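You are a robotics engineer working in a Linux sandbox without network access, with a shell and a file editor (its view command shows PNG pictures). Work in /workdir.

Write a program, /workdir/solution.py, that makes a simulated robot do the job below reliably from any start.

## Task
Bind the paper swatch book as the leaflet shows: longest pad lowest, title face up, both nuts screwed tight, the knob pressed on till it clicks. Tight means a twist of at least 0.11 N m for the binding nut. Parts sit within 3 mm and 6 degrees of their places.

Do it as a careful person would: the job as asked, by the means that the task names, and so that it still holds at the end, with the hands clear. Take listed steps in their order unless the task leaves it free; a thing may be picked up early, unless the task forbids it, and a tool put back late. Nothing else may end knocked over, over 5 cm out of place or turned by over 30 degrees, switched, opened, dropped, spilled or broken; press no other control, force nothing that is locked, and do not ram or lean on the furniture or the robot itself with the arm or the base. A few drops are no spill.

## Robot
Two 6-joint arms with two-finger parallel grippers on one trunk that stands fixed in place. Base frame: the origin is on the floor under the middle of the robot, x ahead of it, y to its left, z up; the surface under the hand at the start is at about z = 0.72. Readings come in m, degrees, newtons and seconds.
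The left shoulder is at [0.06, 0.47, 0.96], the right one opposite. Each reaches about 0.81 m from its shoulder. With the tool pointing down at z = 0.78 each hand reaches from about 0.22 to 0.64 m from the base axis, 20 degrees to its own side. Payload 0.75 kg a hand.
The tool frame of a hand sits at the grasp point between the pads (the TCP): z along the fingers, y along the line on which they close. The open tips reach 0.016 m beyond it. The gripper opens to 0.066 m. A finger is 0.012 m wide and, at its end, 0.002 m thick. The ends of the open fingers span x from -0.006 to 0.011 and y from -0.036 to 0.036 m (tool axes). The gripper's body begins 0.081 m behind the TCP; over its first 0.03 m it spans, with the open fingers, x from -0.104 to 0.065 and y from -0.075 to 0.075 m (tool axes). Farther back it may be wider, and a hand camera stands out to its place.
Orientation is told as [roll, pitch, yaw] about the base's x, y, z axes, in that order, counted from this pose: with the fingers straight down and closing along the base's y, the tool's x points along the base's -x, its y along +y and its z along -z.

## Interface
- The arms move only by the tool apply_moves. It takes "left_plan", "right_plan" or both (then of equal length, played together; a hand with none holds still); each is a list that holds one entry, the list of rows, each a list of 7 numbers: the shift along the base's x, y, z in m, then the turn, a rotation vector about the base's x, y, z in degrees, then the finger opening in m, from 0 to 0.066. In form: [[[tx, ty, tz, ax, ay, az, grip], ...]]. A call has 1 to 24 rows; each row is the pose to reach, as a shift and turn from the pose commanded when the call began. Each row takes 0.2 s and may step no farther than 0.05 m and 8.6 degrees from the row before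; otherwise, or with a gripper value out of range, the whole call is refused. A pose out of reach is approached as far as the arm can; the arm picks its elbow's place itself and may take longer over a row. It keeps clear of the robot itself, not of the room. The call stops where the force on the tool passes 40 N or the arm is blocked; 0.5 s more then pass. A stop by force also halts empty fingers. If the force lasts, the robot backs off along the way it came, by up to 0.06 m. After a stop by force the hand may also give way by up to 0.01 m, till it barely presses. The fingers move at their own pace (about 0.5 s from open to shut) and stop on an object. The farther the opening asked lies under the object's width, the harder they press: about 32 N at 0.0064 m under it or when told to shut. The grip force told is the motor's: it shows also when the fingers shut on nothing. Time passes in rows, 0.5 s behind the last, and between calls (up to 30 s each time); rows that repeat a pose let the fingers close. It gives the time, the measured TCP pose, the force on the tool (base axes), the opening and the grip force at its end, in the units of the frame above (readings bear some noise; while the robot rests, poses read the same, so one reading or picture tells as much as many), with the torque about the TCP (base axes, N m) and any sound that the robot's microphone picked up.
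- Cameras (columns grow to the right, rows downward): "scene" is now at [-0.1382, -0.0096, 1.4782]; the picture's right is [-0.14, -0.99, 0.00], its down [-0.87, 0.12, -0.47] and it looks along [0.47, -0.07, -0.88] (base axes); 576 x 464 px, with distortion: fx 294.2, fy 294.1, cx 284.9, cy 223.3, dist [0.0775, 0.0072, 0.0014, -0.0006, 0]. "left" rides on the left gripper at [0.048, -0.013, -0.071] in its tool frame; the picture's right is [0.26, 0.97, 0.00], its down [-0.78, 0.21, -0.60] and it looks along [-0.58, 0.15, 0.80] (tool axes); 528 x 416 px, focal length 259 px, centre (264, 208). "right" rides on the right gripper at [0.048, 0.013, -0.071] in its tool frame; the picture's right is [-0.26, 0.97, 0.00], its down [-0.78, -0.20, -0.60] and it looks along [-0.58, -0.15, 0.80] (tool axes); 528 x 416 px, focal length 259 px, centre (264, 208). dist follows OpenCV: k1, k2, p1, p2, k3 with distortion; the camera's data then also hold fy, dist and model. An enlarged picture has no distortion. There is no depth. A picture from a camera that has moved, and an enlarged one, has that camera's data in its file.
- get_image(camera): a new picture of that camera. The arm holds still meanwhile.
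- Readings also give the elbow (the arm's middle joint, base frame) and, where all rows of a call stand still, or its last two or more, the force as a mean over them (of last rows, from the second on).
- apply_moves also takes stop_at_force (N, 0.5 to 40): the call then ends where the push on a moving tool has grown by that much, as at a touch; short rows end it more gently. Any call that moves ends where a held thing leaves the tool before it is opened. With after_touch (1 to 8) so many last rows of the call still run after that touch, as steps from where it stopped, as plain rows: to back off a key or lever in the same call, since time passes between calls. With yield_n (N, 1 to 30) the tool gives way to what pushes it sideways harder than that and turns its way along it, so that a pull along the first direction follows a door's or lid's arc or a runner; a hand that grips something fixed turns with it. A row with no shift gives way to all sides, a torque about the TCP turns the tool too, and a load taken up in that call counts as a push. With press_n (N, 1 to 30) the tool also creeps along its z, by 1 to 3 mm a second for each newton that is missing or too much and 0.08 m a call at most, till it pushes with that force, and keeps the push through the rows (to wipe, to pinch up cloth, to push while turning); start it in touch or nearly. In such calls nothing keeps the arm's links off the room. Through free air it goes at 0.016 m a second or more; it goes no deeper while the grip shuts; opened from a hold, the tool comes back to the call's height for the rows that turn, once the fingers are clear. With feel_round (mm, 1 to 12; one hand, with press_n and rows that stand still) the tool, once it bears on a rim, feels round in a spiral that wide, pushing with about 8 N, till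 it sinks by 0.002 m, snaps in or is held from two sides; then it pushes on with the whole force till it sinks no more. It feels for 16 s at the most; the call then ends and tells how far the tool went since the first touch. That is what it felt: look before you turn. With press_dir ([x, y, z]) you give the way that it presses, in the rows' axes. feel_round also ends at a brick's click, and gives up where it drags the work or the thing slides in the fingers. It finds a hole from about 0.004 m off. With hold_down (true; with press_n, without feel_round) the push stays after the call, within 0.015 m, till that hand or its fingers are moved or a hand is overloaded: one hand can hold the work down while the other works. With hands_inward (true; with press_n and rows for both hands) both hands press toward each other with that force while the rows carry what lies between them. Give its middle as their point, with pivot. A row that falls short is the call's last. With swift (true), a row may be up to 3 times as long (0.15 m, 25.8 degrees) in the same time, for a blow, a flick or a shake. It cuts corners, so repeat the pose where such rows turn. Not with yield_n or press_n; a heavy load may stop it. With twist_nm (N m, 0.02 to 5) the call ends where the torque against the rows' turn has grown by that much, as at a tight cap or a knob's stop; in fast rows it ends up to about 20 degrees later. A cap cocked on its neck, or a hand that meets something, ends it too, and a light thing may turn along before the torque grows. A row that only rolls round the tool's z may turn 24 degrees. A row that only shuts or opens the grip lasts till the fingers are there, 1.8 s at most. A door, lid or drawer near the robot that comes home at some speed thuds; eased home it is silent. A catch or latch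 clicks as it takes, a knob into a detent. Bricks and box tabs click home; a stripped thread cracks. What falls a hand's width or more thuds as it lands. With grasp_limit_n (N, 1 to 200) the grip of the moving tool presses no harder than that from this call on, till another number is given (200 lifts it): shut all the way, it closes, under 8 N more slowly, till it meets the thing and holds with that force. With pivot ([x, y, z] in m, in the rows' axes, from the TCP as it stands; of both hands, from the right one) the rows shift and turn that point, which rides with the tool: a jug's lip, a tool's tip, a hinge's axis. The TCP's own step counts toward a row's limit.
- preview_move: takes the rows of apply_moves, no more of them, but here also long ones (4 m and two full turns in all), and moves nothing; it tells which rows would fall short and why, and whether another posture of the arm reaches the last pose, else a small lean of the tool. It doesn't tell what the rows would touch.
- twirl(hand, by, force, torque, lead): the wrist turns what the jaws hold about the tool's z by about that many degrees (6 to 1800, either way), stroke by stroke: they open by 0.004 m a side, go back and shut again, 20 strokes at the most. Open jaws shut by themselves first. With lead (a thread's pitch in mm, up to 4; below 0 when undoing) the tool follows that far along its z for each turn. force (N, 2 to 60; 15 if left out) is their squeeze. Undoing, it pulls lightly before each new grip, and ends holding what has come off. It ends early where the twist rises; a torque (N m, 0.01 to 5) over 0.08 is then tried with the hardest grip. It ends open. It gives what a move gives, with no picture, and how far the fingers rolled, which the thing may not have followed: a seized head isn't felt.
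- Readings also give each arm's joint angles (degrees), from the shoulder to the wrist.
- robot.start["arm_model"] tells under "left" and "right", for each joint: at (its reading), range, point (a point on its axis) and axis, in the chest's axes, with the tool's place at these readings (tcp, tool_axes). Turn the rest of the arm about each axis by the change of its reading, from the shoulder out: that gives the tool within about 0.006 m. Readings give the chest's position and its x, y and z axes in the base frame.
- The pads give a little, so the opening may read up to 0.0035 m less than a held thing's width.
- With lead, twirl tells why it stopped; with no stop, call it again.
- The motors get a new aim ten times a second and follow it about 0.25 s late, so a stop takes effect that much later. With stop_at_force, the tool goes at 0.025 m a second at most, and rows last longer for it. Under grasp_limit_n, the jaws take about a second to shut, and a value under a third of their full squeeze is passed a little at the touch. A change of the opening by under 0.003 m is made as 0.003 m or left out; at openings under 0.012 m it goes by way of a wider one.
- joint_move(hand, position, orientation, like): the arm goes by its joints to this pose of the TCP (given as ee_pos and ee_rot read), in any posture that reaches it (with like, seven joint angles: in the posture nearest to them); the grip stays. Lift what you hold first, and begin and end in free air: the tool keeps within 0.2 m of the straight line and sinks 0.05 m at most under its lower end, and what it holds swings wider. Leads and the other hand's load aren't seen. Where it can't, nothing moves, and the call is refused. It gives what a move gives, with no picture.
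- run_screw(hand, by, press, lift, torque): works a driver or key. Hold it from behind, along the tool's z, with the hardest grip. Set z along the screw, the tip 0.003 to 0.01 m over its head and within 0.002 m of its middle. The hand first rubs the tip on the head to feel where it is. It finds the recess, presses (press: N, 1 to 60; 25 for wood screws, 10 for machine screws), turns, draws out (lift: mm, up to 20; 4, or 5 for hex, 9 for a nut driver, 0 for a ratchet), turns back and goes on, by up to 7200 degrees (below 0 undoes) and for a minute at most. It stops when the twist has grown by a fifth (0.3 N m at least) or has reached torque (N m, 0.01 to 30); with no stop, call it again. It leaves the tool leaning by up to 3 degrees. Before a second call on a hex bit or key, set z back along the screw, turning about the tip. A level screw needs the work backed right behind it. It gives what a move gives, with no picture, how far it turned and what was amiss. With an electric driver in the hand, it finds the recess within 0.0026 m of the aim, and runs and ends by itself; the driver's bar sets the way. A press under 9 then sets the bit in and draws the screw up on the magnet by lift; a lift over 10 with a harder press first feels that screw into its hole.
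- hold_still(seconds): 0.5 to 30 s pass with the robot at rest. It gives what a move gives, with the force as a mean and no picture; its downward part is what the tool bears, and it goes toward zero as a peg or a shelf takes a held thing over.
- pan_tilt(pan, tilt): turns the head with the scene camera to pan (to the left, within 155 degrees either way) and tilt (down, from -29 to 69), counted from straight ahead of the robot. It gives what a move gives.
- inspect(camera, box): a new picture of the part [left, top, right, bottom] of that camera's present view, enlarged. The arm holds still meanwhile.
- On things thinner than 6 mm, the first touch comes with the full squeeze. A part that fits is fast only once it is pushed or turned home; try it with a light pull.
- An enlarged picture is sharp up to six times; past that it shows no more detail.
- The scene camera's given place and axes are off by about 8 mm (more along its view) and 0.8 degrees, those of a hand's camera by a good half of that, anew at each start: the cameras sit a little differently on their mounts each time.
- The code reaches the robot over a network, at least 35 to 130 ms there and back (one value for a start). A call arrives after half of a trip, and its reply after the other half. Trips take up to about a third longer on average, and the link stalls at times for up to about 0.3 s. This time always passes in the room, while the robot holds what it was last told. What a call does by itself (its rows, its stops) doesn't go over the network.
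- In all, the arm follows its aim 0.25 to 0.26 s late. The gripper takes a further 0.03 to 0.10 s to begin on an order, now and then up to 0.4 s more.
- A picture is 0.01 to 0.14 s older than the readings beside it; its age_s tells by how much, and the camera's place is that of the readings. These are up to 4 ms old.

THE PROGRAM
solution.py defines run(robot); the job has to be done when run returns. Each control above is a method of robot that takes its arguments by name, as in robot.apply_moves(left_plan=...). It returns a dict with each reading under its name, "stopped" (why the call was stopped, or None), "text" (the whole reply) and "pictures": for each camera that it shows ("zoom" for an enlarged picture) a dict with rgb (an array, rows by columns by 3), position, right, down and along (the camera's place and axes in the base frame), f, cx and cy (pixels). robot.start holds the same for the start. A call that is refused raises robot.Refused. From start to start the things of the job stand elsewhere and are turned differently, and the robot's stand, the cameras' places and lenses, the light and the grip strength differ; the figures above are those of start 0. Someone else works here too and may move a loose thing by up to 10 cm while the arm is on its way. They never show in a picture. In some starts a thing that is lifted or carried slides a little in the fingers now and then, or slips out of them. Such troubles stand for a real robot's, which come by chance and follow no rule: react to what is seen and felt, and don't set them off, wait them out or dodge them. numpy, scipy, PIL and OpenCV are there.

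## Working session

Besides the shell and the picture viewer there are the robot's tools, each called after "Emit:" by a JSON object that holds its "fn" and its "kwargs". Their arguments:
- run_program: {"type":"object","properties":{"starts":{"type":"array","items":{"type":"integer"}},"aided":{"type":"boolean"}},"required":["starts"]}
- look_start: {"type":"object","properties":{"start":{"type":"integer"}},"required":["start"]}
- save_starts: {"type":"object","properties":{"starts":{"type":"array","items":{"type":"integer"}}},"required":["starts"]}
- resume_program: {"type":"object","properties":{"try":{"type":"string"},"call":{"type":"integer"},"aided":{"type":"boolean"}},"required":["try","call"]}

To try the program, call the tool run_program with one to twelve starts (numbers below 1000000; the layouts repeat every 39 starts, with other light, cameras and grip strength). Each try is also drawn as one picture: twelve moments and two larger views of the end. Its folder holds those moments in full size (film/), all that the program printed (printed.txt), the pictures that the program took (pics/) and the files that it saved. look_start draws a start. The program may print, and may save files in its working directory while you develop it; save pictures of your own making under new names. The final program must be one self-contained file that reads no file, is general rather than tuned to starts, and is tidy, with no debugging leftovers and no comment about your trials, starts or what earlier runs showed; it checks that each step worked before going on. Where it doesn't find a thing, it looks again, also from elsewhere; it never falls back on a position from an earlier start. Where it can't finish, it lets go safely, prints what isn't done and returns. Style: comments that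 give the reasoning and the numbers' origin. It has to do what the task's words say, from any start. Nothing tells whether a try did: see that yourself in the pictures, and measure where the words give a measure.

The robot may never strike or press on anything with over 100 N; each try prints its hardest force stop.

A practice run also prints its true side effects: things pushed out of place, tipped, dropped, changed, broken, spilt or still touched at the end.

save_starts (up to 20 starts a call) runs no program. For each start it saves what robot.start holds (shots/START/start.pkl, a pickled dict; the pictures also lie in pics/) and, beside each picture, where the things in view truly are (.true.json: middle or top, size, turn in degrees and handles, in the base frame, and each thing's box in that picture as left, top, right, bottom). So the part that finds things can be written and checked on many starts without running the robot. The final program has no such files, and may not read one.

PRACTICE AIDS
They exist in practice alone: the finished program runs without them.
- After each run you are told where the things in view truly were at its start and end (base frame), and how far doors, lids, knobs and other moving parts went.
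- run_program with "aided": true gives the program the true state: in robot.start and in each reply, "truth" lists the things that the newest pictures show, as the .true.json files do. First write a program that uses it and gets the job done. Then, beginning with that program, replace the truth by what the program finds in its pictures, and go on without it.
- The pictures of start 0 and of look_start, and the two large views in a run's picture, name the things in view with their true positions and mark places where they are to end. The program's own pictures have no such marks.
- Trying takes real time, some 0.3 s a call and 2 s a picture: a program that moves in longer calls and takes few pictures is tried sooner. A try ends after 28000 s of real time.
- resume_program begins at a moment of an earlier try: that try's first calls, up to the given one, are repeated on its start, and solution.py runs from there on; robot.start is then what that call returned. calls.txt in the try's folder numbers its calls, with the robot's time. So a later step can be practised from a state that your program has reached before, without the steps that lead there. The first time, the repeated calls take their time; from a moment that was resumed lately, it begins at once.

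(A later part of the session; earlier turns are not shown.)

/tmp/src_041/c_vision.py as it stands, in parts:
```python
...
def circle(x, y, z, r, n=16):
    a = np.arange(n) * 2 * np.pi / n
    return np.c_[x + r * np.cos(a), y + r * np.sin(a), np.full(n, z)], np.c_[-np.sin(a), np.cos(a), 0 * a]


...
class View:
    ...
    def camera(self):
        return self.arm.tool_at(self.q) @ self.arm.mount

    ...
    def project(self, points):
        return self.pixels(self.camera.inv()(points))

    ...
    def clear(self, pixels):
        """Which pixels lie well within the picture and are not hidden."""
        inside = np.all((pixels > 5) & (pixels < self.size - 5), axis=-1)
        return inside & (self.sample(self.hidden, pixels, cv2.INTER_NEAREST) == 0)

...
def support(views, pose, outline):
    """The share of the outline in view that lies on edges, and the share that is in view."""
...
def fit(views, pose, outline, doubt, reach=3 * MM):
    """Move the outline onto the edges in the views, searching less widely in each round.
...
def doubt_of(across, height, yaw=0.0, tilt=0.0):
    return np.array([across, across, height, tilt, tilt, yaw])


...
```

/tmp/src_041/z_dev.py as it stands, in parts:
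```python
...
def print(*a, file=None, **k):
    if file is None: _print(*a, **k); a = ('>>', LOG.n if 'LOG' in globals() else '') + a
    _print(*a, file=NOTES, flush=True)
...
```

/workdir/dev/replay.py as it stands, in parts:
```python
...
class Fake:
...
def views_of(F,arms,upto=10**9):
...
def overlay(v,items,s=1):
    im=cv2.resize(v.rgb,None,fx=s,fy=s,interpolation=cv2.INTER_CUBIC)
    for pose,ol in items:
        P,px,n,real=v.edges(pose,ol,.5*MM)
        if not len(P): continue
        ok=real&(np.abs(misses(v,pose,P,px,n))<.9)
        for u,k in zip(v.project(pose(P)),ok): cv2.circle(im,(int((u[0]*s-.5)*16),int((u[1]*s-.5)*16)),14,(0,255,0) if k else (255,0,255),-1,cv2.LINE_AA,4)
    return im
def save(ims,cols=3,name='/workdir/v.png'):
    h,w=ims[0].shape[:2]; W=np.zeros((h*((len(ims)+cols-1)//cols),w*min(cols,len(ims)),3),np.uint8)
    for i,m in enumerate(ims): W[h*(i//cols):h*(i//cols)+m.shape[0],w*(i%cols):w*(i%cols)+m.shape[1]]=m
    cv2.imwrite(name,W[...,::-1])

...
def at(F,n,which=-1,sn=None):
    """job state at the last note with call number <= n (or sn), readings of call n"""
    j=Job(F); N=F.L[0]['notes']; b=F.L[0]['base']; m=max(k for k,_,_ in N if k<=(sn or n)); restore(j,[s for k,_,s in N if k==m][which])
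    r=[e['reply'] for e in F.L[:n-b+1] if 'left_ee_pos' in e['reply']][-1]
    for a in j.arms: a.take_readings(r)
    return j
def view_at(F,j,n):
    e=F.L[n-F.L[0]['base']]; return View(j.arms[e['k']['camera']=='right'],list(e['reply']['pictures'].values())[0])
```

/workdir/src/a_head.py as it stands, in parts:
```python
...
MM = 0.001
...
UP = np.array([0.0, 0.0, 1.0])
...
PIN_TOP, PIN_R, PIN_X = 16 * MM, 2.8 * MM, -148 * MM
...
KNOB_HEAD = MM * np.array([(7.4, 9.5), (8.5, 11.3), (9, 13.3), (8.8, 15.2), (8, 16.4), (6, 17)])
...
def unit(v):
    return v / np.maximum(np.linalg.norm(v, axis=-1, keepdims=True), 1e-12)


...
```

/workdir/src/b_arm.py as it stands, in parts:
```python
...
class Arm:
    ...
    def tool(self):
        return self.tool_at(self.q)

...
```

```bash
cd /workdir && python3 dev/t35.py 041_start31 205 240 "pad" 0 | cut -c1-260 | head -40; grep -n "^2[0-4][0-9] " runs/041_start31/notes.txt | cut -c1-160; cat dev/t35.py
```

```text
205 r [ 270.5 -409.3  953.3] F [-3.8, 1.2, -1.5] w66.1 swa[456, -75, 737] t0 y-90 swa[460, -74, 741] t0 y-90 swa[464, -74, 745] t0 y-90 swa[419, -65, 749] t0 y45 swa[375, 59, 741] t0 y-90 swa[371, -297, 741] t0 y-90 swa[553, 235, 741] t0 y-90 swa[557, 59, 741]
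206 r [ 387.4 -209.7  863.3] F [-4.6, -4.6, 0.2] w66.1 swa[456, -75, 737] t0 y-90 swa[460, -74, 741] t0 y-90 swa[464, -74, 745] t0 y-90 swa[419, -65, 749] t0 y45 swa[375, 59, 741] t0 y-90 swa[371, -297, 741] t0 y-90 swa[553, 235, 741] t0 y-90 swa[557, 59, 741]
207 r [390.7 -41.3 773.5] F [-3.0, -3.8, 2.0] w66.1 swa[456, -75, 737] t0 y-90 swa[460, -74, 741] t0 y-90 swa[464, -74, 745] t0 y-90 swa[419, -65, 749] t0 y45 swa[375, 59, 741] t0 y-90 swa[371, -297, 741] t0 y-90 swa[553, 235, 741] t0 y-90 swa[557, 59, 741] t0
208 get_image swa[456, -75, 737] t0 y-90 swa[460, -74, 741] t0 y-90 swa[464, -74, 745] t0 y-90 swa[419, -65, 749] t0 y45 swa[375, 59, 741] t0 y-90 swa[371, -297, 741] t0 y-90 swa[553, 235, 741] t0 y-90 swa[557, 59, 741] t0 y-90 swa[561, -297, 741] t0 y-90
209 r [392.1 -40.  759.5] F [-7.5, -6.8, 2.3] w66.1 swa[456, -75, 737] t0 y-90 swa[460, -74, 741] t0 y-90 swa[464, -74, 745] t0 y-90 swa[419, -65, 749] t0 y45 swa[375, 59, 741] t0 y-90 swa[371, -297, 741] t0 y-90 swa[553, 235, 741] t0 y-90 swa[557, 59, 741] t0
210 r [390.8 -40.7 761.7] F [9.7, 8.1, -3.8] w66.1 swa[456, -75, 737] t0 y-90 swa[460, -74, 741] t0 y-90 swa[464, -74, 745] t0 y-90 swa[419, -65, 749] t0 y45 swa[375, 59, 741] t0 y-90 swa[371, -297, 741] t0 y-90 swa[553, 235, 741] t0 y-90 swa[557, 59, 741] t0 
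211 r [391.2 -40.  759.6] F [-7.3, -7.9, 1.8] w66.1 swa[456, -75, 737] t0 y-90 swa[460, -74, 741] t0 y-90 swa[464, -74, 745] t0 y-90 swa[419, -65, 749] t0 y45 swa[375, 59, 741] t0 y-90 swa[371, -297, 741] t0 y-90 swa[553, 235, 741] t0 y-90 swa[557, 59, 741] t0
212 get_image swa[456, -75, 737] t0 y-90 swa[460, -74, 741] t0 y-90 swa[464, -74, 745] t0 y-90 swa[419, -65, 749] t0 y45 swa[375, 59, 741] t0 y-90 swa[371, -297, 741] t0 y-90 swa[553, 235, 741] t0 y-90 swa[557, 59, 741] t0 y-90 swa[561, -297, 741] t0 y-90
213 r [391.3 -39.5 748.3] F [-6.0, -7.6, 3.4] w66.1 swa[456, -75, 737] t0 y-90 swa[460, -74, 741] t0 y-90 swa[464, -74, 745] t0 y-90 swa[419, -65, 749] t0 y45 swa[375, 59, 741] t0 y-90 swa[371, -297, 741] t0 y-90 swa[553, 235, 741] t0 y-90 swa[557, 59, 741] t0
214 get_image swa[456, -75, 737] t0 y-90 swa[460, -74, 741] t0 y-90 swa[464, -74, 745] t0 y-90 swa[419, -65, 749] t0 y45 swa[375, 59, 741] t0 y-90 swa[371, -297, 741] t0 y-90 swa[553, 235, 741] t0 y-90 swa[557, 59, 741] t0 y-90 swa[561, -297, 741] t0 y-90
215 r [392.7 -37.  747.3] F [0.5, -0.1, 1.1] w51.8 swa[456, -75, 737] t0 y-90 swa[460, -74, 741] t0 y-90 swa[464, -74, 745] t0 y-90 swa[421, -63, 749] t1 y45 swa[375, 59, 741] t0 y-90 swa[371, -297, 741] t0 y-90 swa[553, 235, 741] t0 y-90 swa[557, 59, 741] t0 
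216 r [392.7 -37.1 747.1] F [1.1, 1.7, 1.5] w51.4 swa[456, -75, 737] t0 y-90 swa[460, -74, 741] t0 y-90 swa[464, -74, 745] t0 y-90 swa[421, -63, 749] t1 y45 swa[375, 59, 741] t0 y-90 swa[371, -297, 741] t0 y-90 swa[553, 235, 741] t0 y-90 swa[557, 59, 741] t0 y
217 r [404.1 -47.7 785.1] F [-0.1, 0.2, 0.3] w0.0 swa[456, -75, 737] t0 y-90 swa[460, -74, 741] t0 y-90 swa[464, -74, 745] t0 y-90 swa[427, -57, 749] t0 y60 swa[375, 59, 741] t0 y-90 swa[371, -297, 741] t0 y-90 swa[553, 235, 741] t0 y-90 swa[557, 59, 741] t0 y
218 r [404.6 -48.3 784.8] F [3.9, 3.5, -0.2] w66.1 swa[456, -75, 737] t0 y-90 swa[460, -74, 741] t0 y-90 swa[464, -74, 745] t0 y-90 swa[427, -57, 749] t0 y60 swa[375, 59, 741] t0 y-90 swa[371, -297, 741] t0 y-90 swa[553, 235, 741] t0 y-90 swa[557, 59, 741] t0 
219 r [402.9 -51.2 788.7] F [-0.1, 0.6, -5.0] w66.1 swa[456, -75, 737] t0 y-90 swa[460, -74, 741] t0 y-90 swa[464, -74, 745] t0 y-90 swa[427, -57, 749] t0 y60 swa[375, 59, 741] t0 y-90 swa[371, -297, 741] t0 y-90 swa[553, 235, 741] t0 y-90 swa[557, 59, 741] t0
220 r [406.3 -48.  793.6] F [8.2, 7.7, -3.7] w66.1 swa[456, -75, 737] t0 y-90 swa[460, -74, 741] t0 y-90 swa[464, -74, 745] t0 y-90 swa[427, -57, 749] t0 y60 swa[375, 59, 741] t0 y-90 swa[371, -297, 741] t0 y-90 swa[553, 235, 741] t0 y-90 swa[557, 59, 741] t0 
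221 r [ 363.1 -289.2  904.4] F [5.9, 4.0, -1.1] w66.1 swa[456, -75, 737] t0 y-90 swa[460, -74, 741] t0 y-90 swa[464, -74, 745] t0 y-90 swa[427, -57, 749] t0 y60 swa[375, 59, 741] t0 y-90 swa[371, -297, 741] t0 y-90 swa[553, 235, 741] t0 y-90 swa[557, 59, 741] 
222 r [ 272.2 -408.   955.6] F [2.9, 3.3, 3.1] w66.1 swa[456, -75, 737] t0 y-90 swa[460, -74, 741] t0 y-90 swa[464, -74, 745] t0 y-90 swa[427, -57, 749] t0 y60 swa[375, 59, 741] t0 y-90 swa[371, -297, 741] t0 y-90 swa[553, 235, 741] t0 y-90 swa[557, 59, 741] t
223 l [367.3 -26.7 853.4] F [0.4, -0.9, 4.2] w66.1 swa[456, -75, 737] t0 y-90 swa[460, -74, 741] t0 y-90 swa[464, -74, 745] t0 y-90 swa[427, -57, 749] t0 y60 swa[375, 59, 741] t0 y-90 swa[371, -297, 741] t0 y-90 swa[553, 235, 741] t0 y-90 swa[557, 59, 741] t0 
224 get_image swa[456, -75, 737] t0 y-90 swa[460, -74, 741] t0 y-90 swa[464, -74, 745] t0 y-90 swa[427, -57, 749] t0 y60 swa[375, 59, 741] t0 y-90 swa[371, -297, 741] t0 y-90 swa[553, 235, 741] t0 y-90 swa[557, 59, 741] t0 y-90 swa[561, -297, 741] t0 y-90
225 l [272.1 407.2 957.5] F [1.9, -1.2, 1.7] w66.1 swa[456, -75, 737] t0 y-90 swa[460, -74, 741] t0 y-90 swa[464, -74, 745] t0 y-90 swa[427, -57, 749] t0 y60 swa[375, 59, 741] t0 y-90 swa[371, -297, 741] t0 y-90 swa[553, 235, 741] t0 y-90 swa[557, 59, 741] t0 
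226 r [ 271.3 -408.5  954.8] F [1.3, 1.7, 0.3] w66.1 swa[456, -75, 737] t0 y-90 swa[460, -74, 741] t0 y-90 swa[464, -74, 745] t0 y-90 swa[427, -57, 749] t0 y60 swa[375, 59, 741] t0 y-90 swa[371, -297, 741] t0 y-90 swa[553, 235, 741] t0 y-90 swa[557, 59, 741] t
227 r [ 396.7 -195.2  860.5] F [-7.3, -5.5, -1.1] w66.1 swa[456, -75, 737] t0 y-90 swa[460, -74, 741] t0 y-90 swa[464, -74, 745] t0 y-90 swa[427, -57, 749] t0 y60 swa[375, 59, 741] t0 y-90 swa[371, -297, 741] t0 y-90 swa[553, 235, 741] t0 y-90 swa[557, 59, 741
228 r [392.8 -39.  777.5] F [1.0, 1.4, 1.5] w66.1 swa[456, -75, 737] t0 y-90 swa[460, -74, 741] t0 y-90 swa[464, -74, 745] t0 y-90 swa[427, -57, 749] t0 y60 swa[375, 59, 741] t0 y-90 swa[371, -297, 741] t0 y-90 swa[553, 235, 741] t0 y-90 swa[557, 59, 741] t0 y
229 get_image swa[456, -75, 737] t0 y-90 swa[460, -74, 741] t0 y-90 swa[464, -74, 745] t0 y-90 swa[427, -57, 749] t0 y60 swa[375, 59, 741] t0 y-90 swa[371, -297, 741] t0 y-90 swa[553, 235, 741] t0 y-90 swa[557, 59, 741] t0 y-90 swa[561, -297, 741] t0 y-90
230 r [393.6 -39.3 761.9] F [1.9, 0.2, 2.5] w66.1 swa[456, -75, 737] t0 y-90 swa[460, -74, 741] t0 y-90 swa[464, -74, 745] t0 y-90 swa[427, -57, 749] t0 y60 swa[375, 59, 741] t0 y-90 swa[371, -297, 741] t0 y-90 swa[553, 235, 741] t0 y-90 swa[557, 59, 741] t0 y
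231 r [391.1 -40.8 764.5] F [9.3, 8.3, -3.8] w66.1 swa[456, -75, 737] t0 y-90 swa[460, -74, 741] t0 y-90 swa[464, -74, 745] t0 y-90 swa[427, -57, 749] t0 y60 swa[375, 59, 741] t0 y-90 swa[371, -297, 741] t0 y-90 swa[553, 235, 741] t0 y-90 swa[557, 59, 741] t0 
232 r [391.5 -40.5 760. ] F [-8.4, -9.8, 2.0] w66.1 swa[456, -75, 737] t0 y-90 swa[460, -74, 741] t0 y-90 swa[464, -74, 745] t0 y-90 swa[427, -57, 749] t0 y60 swa[375, 59, 741] t0 y-90 swa[371, -297, 741] t0 y-90 swa[553, 235, 741] t0 y-90 swa[557, 59, 741] t0
233 get_image swa[456, -75, 737] t0 y-90 swa[460, -74, 741] t0 y-90 swa[464, -74, 745] t0 y-90 swa[427, -57, 749] t0 y60 swa[375, 59, 741] t0 y-90 swa[371, -297, 741] t0 y-90 swa[553, 235, 741] t0 y-90 swa[557, 59, 741] t0 y-90 swa[561, -297, 741] t0 y-90
234 r [392.1 -39.8 747.4] F [-6.4, -6.3, 3.1] w66.1 swa[456, -75, 737] t0 y-90 swa[460, -74, 741] t0 y-90 swa[464, -74, 745] t0 y-90 swa[427, -57, 749] t0 y60 swa[375, 59, 741] t0 y-90 swa[371, -297, 741] t0 y-90 swa[553, 235, 741] t0 y-90 swa[557, 59, 741] t0
235 get_image swa[456, -75, 737] t0 y-90 swa[460, -74, 741] t0 y-90 swa[464, -74, 745] t0 y-90 swa[427, -57, 749] t0 y60 swa[375, 59, 741] t0 y-90 swa[371, -297, 741] t0 y-90 swa[553, 235, 741] t0 y-90 swa[557, 59, 741] t0 y-90 swa[561, -297, 741] t0 y-90
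236 r [392.  -40.1 746.2] F [-3.9, -4.1, 1.7] w51.8 swa[456, -75, 737] t0 y-90 swa[460, -74, 741] t0 y-90 swa[464, -74, 745] t0 y-90 swa[426, -57, 749] t0 y60 swa[375, 59, 741] t0 y-90 swa[371, -297, 741] t0 y-90 swa[553, 235, 741] t0 y-90 swa[557, 59, 741] t0
237 r [391.9 -39.8 746.4] F [-4.5, -4.7, 2.2] w51.4 swa[456, -75, 737] t0 y-90 swa[460, -74, 741] t0 y-90 swa[464, -74, 745] t0 y-90 swa[426, -57, 749] t0 y60 swa[375, 59, 741] t0 y-90 swa[371, -297, 741] t0 y-90 swa[553, 235, 741] t0 y-90 swa[557, 59, 741] t0
238 r [453.9 -75.  776.6] F [9.4, 10.3, -2.9] w51.4 swa[456, -75, 737] t0 y-90 swa[460, -74, 741] t0 y-90 swa[464, -74, 745] t0 y-90 swa[445, -34, 794] t21 y-171 swa[375, 59, 741] t0 y-90 swa[371, -297, 741] t0 y-90 swa[553, 235, 741] t0 y-90 swa[557, 59, 741]
239 r [488.3 -79.5 794.8] F [0.9, 1.0, 2.5] w51.4 swa[456, -75, 737] t0 y-90 swa[460, -74, 741] t0 y-90 swa[464, -74, 745] t0 y-90 swa[446, -74, 798] t1 y-91 swa[375, 59, 741] t0 y-90 swa[371, -297, 741] t0 y-90 swa[553, 235, 741] t0 y-90 swa[557, 59, 741] t0 
240 inspect swa[456, -75, 737] t0 y-90 swa[460, -74, 741] t0 y-90 swa[464, -74, 745] t0 y-90 swa[446, -74, 797] t1 y-91 swa[375, 59, 741] t0 y-90 swa[371, -297, 741] t0 y-90 swa[553, 235, 741] t0 y-90 swa[557, 59, 741] t0 y-90 swa[561, -297, 741] t0 y-90
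51:202 plan 118 mm r(387,-36,747 y134|x-4 h0 l20 lo-2.5 o66 c0.0) r(514,-80,750 y-1|x-4 h0 l20 lo-2.5 o66 c0.0)
52:208 confirm 118 mm [387.7 -36.4 747.5|0.0 -0.0 134.6] 0.94
53:212 confirm 118 mm [387.8 -36.5 748.0|0.0 -0.0 134.6] 0.85
54:214 confirm 118 mm [388.1 -36.5 747.9|0.0 -0.0 134.5] 0.85
55:216 grip 118 mm 51.4mm [-0.3 2.8 0.1|0.6 -0.1 -0.2]
58:224 plan 118 mm r(386,-37,746 y150|x-4 h0 l20 lo-2.5 o66 c0.2) r(514,-80,750 y-1|x-4 h0 l20 lo-2.5 o66 c0.0)
59:229 confirm 118 mm [387.9 -38.0 747.6|0.0 -0.0 149.7] 0.94
60:233 confirm 118 mm [388.0 -38.4 748.0|0.0 -0.0 149.6] 0.86
61:235 confirm 118 mm [388.4 -38.2 747.9|0.0 -0.0 149.6] 0.83
62:237 grip 118 mm 51.4mm [-0.3 0.4 0.8|0.1 -0.1 -0.3]
63:241 held 118 mm [492.7 -79.4 797.1|0.3 -0.9 -1.7] 0.97 [0.7 0.2 0.8|0.0 -0.8 -0.8]
64:241 book 118 mm [514.5 -79.6 728.5|-0.0 -0.0 -0.7] 0.93 1.00
65:248 entered 118 mm [-0.1 -0.4 3.5] [1.7 1. 0.2] [0.7, 1.0, 8.2]
exec(open('/workdir/dev/replay.py').read())
np.set_printoptions(precision=1,suppress=True,linewidth=200)
F=Fake(sys.argv[1],False); a,b=int(sys.argv[2]),int(sys.argv[3]); base=F.L[0]['base']; names=sys.argv[4].split(',')
for n in range(a,min(b+1,len(F.L)+base)):
    e=F.L[n-base]; r=e['reply']; k=e['k']
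    T=' '.join('%s%s t%d y%d'%(t['name'][:3],[round(x*1e3) for x in t['centre']],t['tilt'],t['yaw']) for t in r.get('truth',[]) if any(w in t['name'] for w in names) and t['centre'][2]>float(sys.argv[5]))
    if 'left_ee_pos' not in r: print(n,e['fn'],T); continue
    j=at(F,n); arm=j.arms['right_plan' in k or k.get('hand')=='right']
    print(n,arm.name[0],arm.tool(TIPS)*1e3,'F',arm.reading('ft_force'),'w%.1f'%(arm.reading('grip_width')*1e3),T,r.get('heard',''))
```

```bash
cd /workdir && cat > /tmp/t6.py <<'EOF'
exec(open('/workdir/dev/replay.py').read())
ims=[]
for run,ns in (('043_start2',(874,905,953)),('043_start3',(910,)),('043_start4',(881,)),('041_start8',())):
    F=Fake(run)
    if not ns: ns=[n for n,a,s in F.L[0]['notes'] if a=='held'][-1:]
    for n in ns:
        j=at(F,n); v=view_at(F,j,n); arm=v.arm
        im=overlay(v,[(arm.tool@arm.held,knob_outline)])
        ims.append(im)
save(ims)
EOF
python3 /tmp/t6.py; grep -h " nut \| twist " runs/04[123]*/notes.txt | grep -v "plan\|>>\|held\|book\|confirm" | cut -c1-60 | awk '{printf "%s %s %s %s %s; ", $2,$3,$4,$5,$6}' | sed 's/|[^;]*//g'
```

```text
nut right 0.53 [5.3 0.2; twist 0.061 0.151  ; twist 0.079 0.151  ; twist 0.053 0.151  ; twist 0.051 0.151  ; twist 0.015 0.151  ; twist 0.041 0.151  ; twist 0.019 0.151  ; twist 0.058 0.151  ; twist 0.090 0.151  ; twist 0.075 0.151  ; twist 0.053 0.151  ; twist 0.143 0.151  ; nut right 0.90 [1.1 -3.9; twist 0.040 0.053  ; twist 0.019 0.053  ; twist 0.016 0.053  ; twist 0.012 0.053  ; twist 0.044 0.053  ; twist 0.054 0.053  ; twist 0.030 0.053  ; twist 0.060 0.053  ; twist 0.058 0.053  ; twist 0.069 0.053  ; twist 0.071 0.053  ; twist 0.071 0.053  ; twist 0.051 0.053  ; twist 0.068 0.053  ; nut right 0.57 [0.9 1.3; twist 0.221 0.084  ; nut right [0.4 -0.1 3.3; twist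 0.106   ; twist 0.161   ; nut right [0.5 -0.5 3.6; nut right [0.3 0.6 3.7; twist 0.053   ; twist 0.101   ; twist 0.100   ; nut right [1.0 -0.3 2.7; twist 0.092   ; twist 0.123   ; nut right [-0.1 0.3 3.4; twist 0.108   ; twist 0.113   ; twist 0.113   ; nut right [0.5 0.1 4.4; twist 0.057   ; twist 0.075   ; twist 0.130   ; nut right [1.8 -0.1 4.7; twist 0.176   ; nut right [0.6 -2.3 0.3; twist 0.022   ; twist 0.036   ; twist 0.064   ; nut right [0.5 1.1 1.0; twist 0.210   ; 
```

View /workdir/v.png

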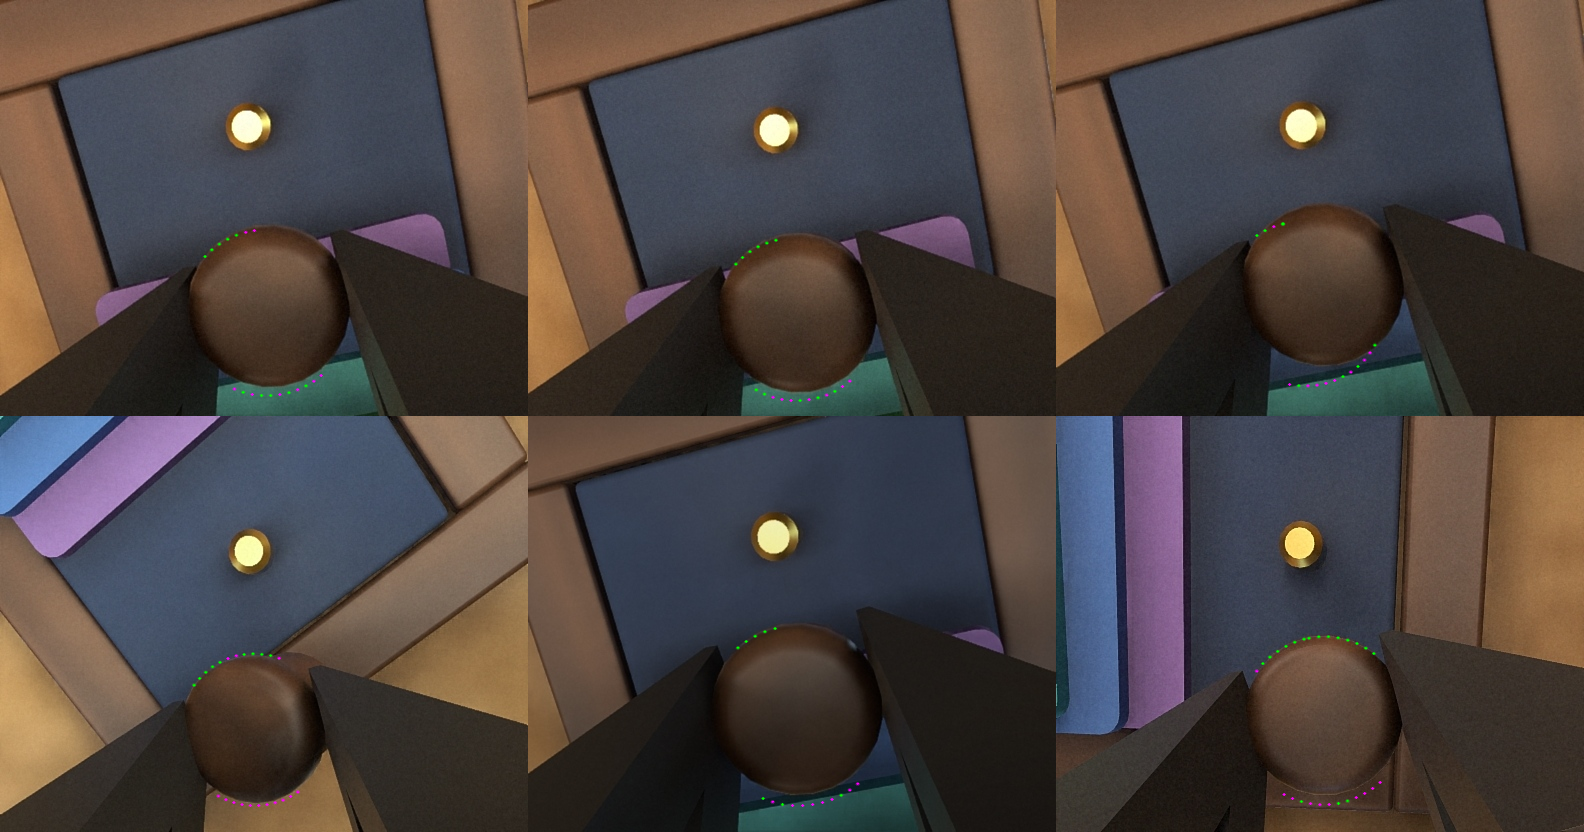

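```bash
cd /workdir && grep -h "grip knob\|felt knob" runs/04[123]*/notes.txt | cut -c1-70; cat > /tmp/t7.py <<'EOF'
exec(open('/workdir/dev/replay.py').read())
ims=[]
H0=KNOB_HEAD.copy()
for run in ('043_start2','043_start3','043_start4','041_start8'):
    F=Fake(run)
    names=[l.split()[:3] for l in open(glob.glob('/workdir/runs/'+run+'*')[0]+'/notes.txt')]
    for n,a,w in [x for x in names if len(x)==3 and x[2]=='knob' and x[1] in('confirm','held')][:7]:
        n=int(n); j=at(F,n); v=view_at(F,j,n); arm=v.arm
        p=j.kit.knob.pose if a=='confirm' else arm.tool@arm.held
        res=[]
        for dr in np.arange(-1.0,.31,.1):
            KNOB_HEAD[:]=H0+(dr*MM,0)
            q=fit([v],p,knob_outline,doubt_of(2*MM,0),2*MM); res.append(int(100*support([v],q,knob_outline)[0]))
        KNOB_HEAD[:]=H0
        T=[t['centre'] for t in v.arm.robot.L[n]['reply']['truth'] if 'knob' in t['name']][0]
        print(run[-6:],n,a,'dist %.0f'%(np.linalg.norm(v.camera.p-p(13*MM*UP))*1e3),res,'dz %.1f'%((p.p[2]+.0085-T[2])*1e3))
EOF
python3 /tmp/t7.py
```

```text
992 grip knob 16.3mm [-2.0 -0.5 -0.1|0.1 0.3 -0.3]
1001 felt knob [-0.7 6.1 -4.9] [0.8, 2.1, 7.1]
1014 grip knob 16.3mm [1.6 -1.5 -2.5|-0.6 -0.3 0.0]
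1025 felt knob [-0.1 6.1 -2.2] [-3.6, -5.4, 7.1]
863 grip knob 16.3mm [0.9 0.4 0.3|-0.0 -0.1 -0.0]
871 felt knob [-0.2 4.6 -3.4] [-2.4, -3.6, 6.3]
893 grip knob 16.3mm [-1.5 0.3 -0.6|0.3 0.3 -0.1]
902 felt knob [-0.6 4.5 -3.1] [-0.3, -2.4, 7.6]
927 grip knob 16.3mm [-0.4 0.5 -3.9|-0.2 -0.1 0.4]
939 felt knob [ 0.5 5.3 -7.6] [-6.3, -8.2, 8.7]
980 grip knob 16.3mm [-0.2 0.2 0.7|0.2 -0.2 -0.2]
991 felt knob [ 1.9 6.3 -3.3] [-4.0, 4.9, 6.7]
900 grip knob 16.3mm [1.1 -1.7 -1.7|-0.5 -0.4 -0.1]
907 felt knob [ 0.  7.1 -1.7] [1.1, 0.1, 2.5]
935 grip knob 16.3mm [-0.0 -0.8 -0.2|-0.4 0.1 0.2]
944 felt knob [ 0.2 5.7 -0.1] [-1.1, 1.7, 4.9]
855 grip knob 16.2mm [-1.8 0.6 2.5|0.2 0.2 0.2]
865 felt knob [ 0.2 5.7 -5.3] [-4.6, -6.8, 8.5]
start2 857 confirm dist 119 [80, 90, 92, 89, 84, 80, 73, 78, 84, 97, 100, 100, 100, 98] dz 1.2
start2 859 confirm dist 107 [72, 69, 69, 70, 78, 82, 80, 72, 97, 100, 100, 100, 92, 63] dz 1.6
start2 861 confirm dist 89 [63, 63, 51, 79, 86, 86, 79, 71, 79, 100, 100, 95, 70, 58] dz 1.4
start2 865 held dist 88 [82, 83, 65, 65, 65, 63, 80, 47, 66, 100, 100, 100, 61, 66] dz 0.6
start2 874 held dist 85 [91, 86, 76, 66, 76, 85, 100, 100, 78, 57, 47, 47, 36, 43] dz 3.7
start2 876 held dist 85 [91, 91, 100, 80, 90, 100, 100, 100, 94, 70, 57, 45, 54, 43] dz 4.4
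start2 884 confirm dist 123 [64, 71, 71, 30, 88, 72, 75, 70, 67, 63, 58, 53, 52, 47] dz 1.7
start3 893 confirm dist 124 [82, 82, 86, 89, 90, 84, 75, 70, 100, 100, 100, 100, 100, 68] dz -0.4
start3 895 confirm dist 112 [86, 83, 75, 89, 87, 93, 59, 75, 100, 100, 100, 100, 80, 59] dz -0.5
start3 898 confirm dist 95 [73, 73, 81, 78, 70, 80, 79, 64, 74, 100, 100, 100, 87, 61] dz -0.8
start3 902 held dist 96 [48, 34, 40, 55, 60, 60, 66, 95, 100, 86, 70, 69, 59, 57] dz -2.3
start3 910 held dist 94 [66, 75, 61, 57, 63, 68, 95, 100, 90, 65, 48, 52, 40, 48] dz -0.3
start3 912 held dist 94 [90, 80, 83, 68, 73, 100, 100, 100, 80, 69, 64, 60, 52, 50] dz -0.6
start3 926 confirm dist 127 [71, 71, 74, 89, 82, 82, 83, 88, 100, 100, 100, 50, 52, 50] dz -0.0
start4 845 confirm dist 115 [92, 78, 88, 89, 87, 90, 87, 68, 84, 100, 100, 100, 100, 75] dz 0.6
start4 851 confirm dist 102 [63, 65, 71, 73, 79, 82, 63, 65, 93, 100, 100, 100, 100, 59] dz 1.0
start4 853 confirm dist 85 [58, 61, 69, 82, 84, 80, 71, 70, 79, 100, 100, 95, 75, 57] dz 1.0
start4 857 held dist 83 [58, 66, 69, 65, 79, 83, 82, 90, 80, 88, 58, 76, 50, 50] dz 1.6
start4 868 held dist 79 [61, 64, 64, 62, 64, 56, 66, 53, 53, 72, 81, 88, 71, 75] dz 6.7
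start4 881 held dist 78 [58, 63, 54, 65, 76, 76, 76, 71, 52, 43, 52, 56, 55, 35] dz 6.0
start4 893 confirm dist 104 [56, 56, 39, 78, 71, 71, 56, 49, 50, 50, 44, 37, 40, 35] dz 3.4
start8 984 confirm dist 119 [70, 68, 72, 80, 82, 80, 75, 77, 77, 70, 98, 100, 100, 100] dz 3.8
start8 988 confirm dist 106 [65, 61, 63, 80, 71, 73, 75, 67, 100, 100, 100, 100, 82, 57] dz 5.5
start8 990 confirm dist 90 [53, 87, 84, 82, 76, 57, 37, 47, 66, 100, 100, 100, 94, 61] dz 5.2
start8 995 held dist 90 [66, 51, 65, 67, 85, 92, 65, 71, 72, 100, 96, 72, 68, 58] dz 3.8
start8 1004 held dist 85 [91, 92, 59, 60, 96, 96, 70, 73, 64, 66, 62, 85, 69, 75] dz 8.7
start8 1017 confirm dist 109 [68, 67, 74, 82, 80, 85, 91, 92, 94, 94, 82, 68, 57, 56] dz 6.5
```

```bash
cd /workdir && python3 dev/t35.py 043_start2 865 873 knob 0 | cut -c1-150; python3 dev/t35.py 043_start4 857 891 knob 0 | cut -c1-150; grep -A14 "grip knob" runs/043_start4/notes.txt | cut -c1-120
```

```text
865 inspect pul[338, -75, 762] t1 y88
866 r [316.7 -75.7 766.3] F [7.5, 7.7, -4.9] w16.3 pul[319, -73, 766] t1 y88 
867 r [314.7 -81.  760.2] F [7.0, 8.9, -4.1] w16.3 pul[317, -78, 760] t1 y88 
868 r [315.7 -81.4 754.7] F [-0.5, 0.8, 3.3] w16.3 pul[318, -78, 755] t1 y87 
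869 r [315.4 -81.  751.8] F [-1.1, -2.4, 3.2] w16.3 pul[318, -78, 752] t1 y88 
870 r [314.8 -81.5 750.3] F [-2.9, -3.8, 2.9] w16.3 pul[317, -79, 750] t0 y88 
871 r [314.8 -81.3 750.3] F [-2.4, -3.6, 6.3] w16.3 pul[317, -78, 750] t0 y88 
872 r [316.4 -80.3 762.3] F [6.2, 8.1, -4.1] w16.3 pul[319, -77, 762] t1 y88 
873 r [334.8 -77.  759.7] F [-6.8, -7.2, 1.7] w16.3 pul[337, -74, 760] t0 y88 
857 inspect pul[335, -77, 764] t1 y178
858 r [311.8 -69.8 764.7] F [8.1, 8.5, -4.4] w16.2 pul[319, -72, 766] t1 y178 
859 r [311.5 -74.5 766.6] F [6.4, 9.2, -4.0] w16.2 pul[318, -77, 768] t1 y178 
860 r [310.6 -76.1 758.6] F [-2.1, -2.3, 1.6] w16.2 pul[317, -79, 760] t1 y178 
861 r [310.1 -77.1 752.1] F [-6.1, -6.4, 3.7] w16.2 pul[317, -80, 754] t1 y178 
862 r [310.5 -76.6 751.1] F [-1.4, -4.0, 2.9] w16.2 pul[317, -79, 752] t1 y178 
863 r [310.2 -76.6 749.1] F [-6.0, -7.4, 6.0] w16.2 pul[317, -80, 751] t1 y178 
864 r [310.3 -76.5 749. ] F [-5.3, -7.6, 6.6] w16.2 pul[317, -79, 751] t1 y178 
865 r [310.5 -76.1 749. ] F [-4.6, -6.8, 8.5] w16.2 pul[317, -79, 750] t1 y178 
866 r [312.4 -74.  760.9] F [6.5, 7.4, -4.3] w16.2 pul[319, -77, 762] t1 y178 
867 r [330.3 -72.2 754.7] F [-7.8, -7.3, 2.6] w16.2 pul[337, -75, 756] t1 y178 
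868 inspect pul[337, -75, 756] t1 y178
869 r [310.  -69.1 760.2] F [7.4, 7.3, -3.9] w16.2 pul[317, -72, 762] t1 y178 
870 r [309.  -70.2 751.8] F [-4.6, -5.5, 3.1] w16.2 pul[316, -73, 753] t1 y178 
871 r [309.4 -69.4 759.9] F [4.5, 4.4, -4.5] w16.2 pul[316, -72, 761] t1 y178 
872 r [308.6 -69.9 751.4] F [-6.0, -6.9, 2.5] w16.2 pul[315, -73, 753] t1 y178 
873 r [309.7 -69.1 759. ] F [0.9, 0.1, -4.2] w16.2 pul[317, -72, 761] t1 y178 
874 r [310.2 -68.7 751.9] F [-5.0, -5.3, 2.2] w16.2 pul[317, -72, 753] t1 y178 
875 r [310.2 -69.5 749. ] F [-3.7, -4.8, 4.8] w16.2 pul[317, -72, 750] t1 y178 
876 r [310.1 -69.5 749. ] F [2.0, 1.8, 6.2] w16.2 pul[317, -72, 750] t1 y178 
877 r [309.9 -69.5 749. ] F [-0.5, -0.4, 6.9] w16.2 pul[317, -72, 750] t1 y178 
878 r [309.7 -69.6 749.1] F [-0.5, -0.9, 4.2] w16.2 pul[317, -72, 750] t1 y178 
879 r [309.6 -69.2 759.2] F [6.8, 8.7, -4.2] w16.2 pul[316, -72, 761] t1 y178 
880 r [328.6 -70.5 756.1] F [-6.3, -7.5, 2.4] w16.2 pul[335, -74, 757] t1 y178 
881 inspect pul[335, -73, 758] t1 y178
882 r [312.5 -70.4 759.9] F [7.6, 9.1, -3.9] w16.2 pul[319, -73, 761] t1 y178 
883 r [313.4 -67.9 754.6] F [0.5, 0.1, 3.1] w16.2 pul[320, -71, 756] t1 y177 
884 r [313.1 -69.1 761.5] F [7.9, 8.1, -4.5] w16.2 pul[320, -72, 763] t1 y178 
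885 r [312.  -70.  753.5] F [-0.2, -0.9, 1.8] w16.2 pul[319, -73, 755] t1 y178 
886 r [310.6 -72.  746.3] F [-1.2, -1.4, 2.6] w16.2 pul[317, -75, 748] t1 y178 
887 r [310.1 -73.  743.2] F [-3.8, -4.3, 3.9] w16.2 pul[317, -76, 745] t1 y178 
888 r [310.3 -72.9 743.1] F [3.4, 3.6, 2.1] w16.2 pul[317, -76, 745] t1 y178 
889 r [309.6 -73.2 743.7] F [-2.3, -2.5, 0.4] w32.2 pul[317, -75, 745] t0 y176 
890 r [310.7 -72.8 774. ] F [3.9, 4.8, -4.4] w32.2 pul[317, -75, 745] t0 y176 
891 r [310.7 -72.7 774.2] F [4.5, 4.3, -4.2] w32.2 pul[317, -75, 745] t0 y176 
855 grip knob 16.2mm [-1.8 0.6 2.5|0.2 0.2 0.2]
857 held knob [332.3 -74.2 757.1|0.2 0.1 -179.4] 1.00 [-0.1 0.6 -0.0|-0.0 -0.0 0.0]
857 book knob [462.5 -69.1 732.4|-0.0 -0.0 0.7] 1.00 1.00
865 felt knob [ 0.2 5.7 -5.3] [-4.6, -6.8, 8.5]
868 held knob [335.9 -73.0 754.2|-0.4 -0.5 -179.4] 0.82 [-1.8 0.3 0.0|0.0 0.0 0.0]
868 book knob [462.7 -69.3 732.4|-0.0 -0.0 0.7] 1.00 1.00
874 hover [-1.1 -1.6 3. ] [-0.  0.2 -1. ]
875 touched [-1.1 -0.8 0.1] [-3.7, -4.8, 4.8]
876 pushed [-1. -0.8 0.1] [2.0, 1.8, 6.2]
877 pushed [-0.9 -0.8 0. ] [-0.5, -0.4, 6.9]
878 pushed [-0.7 -0.7 0.1] [-0.5, -0.9, 4.2]
878 entered knob False [-0.7 -0.7 0.1] [-0.5, -0.9, 4.2]
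881 held knob [331.8 -70.1 755.5|0.1 -0.2 -179.1] 0.50 [2.4 -1.2 -0.0|0.0 -0.0 0.0]
881 book knob [462.4 -69.2 732.4|-0.0 -0.0 0.7] 1.00 1.00
885 hover [-0.8 -1.4 4.6] [-0.3 0.  0.5]
```

```bash
cd /workdir && grep -h "felt first\|felt second" runs/04[123]*/notes.txt | awk '{printf "%s %s %s %s; ", $3,$4,$5,$6}'; cat > /tmp/t8.py <<'EOF'
exec(open('/workdir/dev/replay.py').read())
ims=[]
for run in ('043_start2','043_start4','043_start7'):
    F=Fake(run); n0=F.L[0]['notes'][0][0]
    j=at(F,n0); V=views_of(F,dict(left=j.arms[0],right=j.arms[1]),n0+30); book=j.kit.book
    p=book((PIN_X,0,12*MM))
    V=[v for v in V if v.clear(v.project(p[None]))[0]]
    V=sorted(V,key=lambda v:np.linalg.norm(v.camera.p-p)/ (1.2-unit(v.camera.p-p)[2]))[:6]
    for v in V:
        u=v.project(p); s=9; o=np.int32(u)-14
        im=cv2.resize(cv2.getRectSubPix(v.rgb,(28,28),tuple((o+13.5).astype(float))),None,fx=s,fy=s,interpolation=cv2.INTER_CUBIC)
        for z,c in ((6,(0,255,0)),(12.5,(255,0,0)),(16,(0,0,255))):
            w=(v.project(book((PIN_X,0,z*MM)))-o)*s; cv2.circle(im,tuple(np.int32(w).tolist()),3,c,-1)
        ims.append(im)
    ims+=[0*im]*(6-len(V))
save(ims,6)
EOF
python3 /tmp/t8.py
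```

```text
first [3.3 4.3 3.9]; first [1.8 5.6 0.; first [ 2.1 5.3; second [ 0.9 4.8; first [3.2 4.8 4.3]; second [2.9 6.3 1.6]; first [0.3 6.2 0.9]; second [ 1.1 5.3; first [1.9 5.3 3.5]; second [4.2 5.1 3.9]; first [ 1.6 5.; second [ 1.3 4.3; first [1.7 4.9 0.4]; 
```

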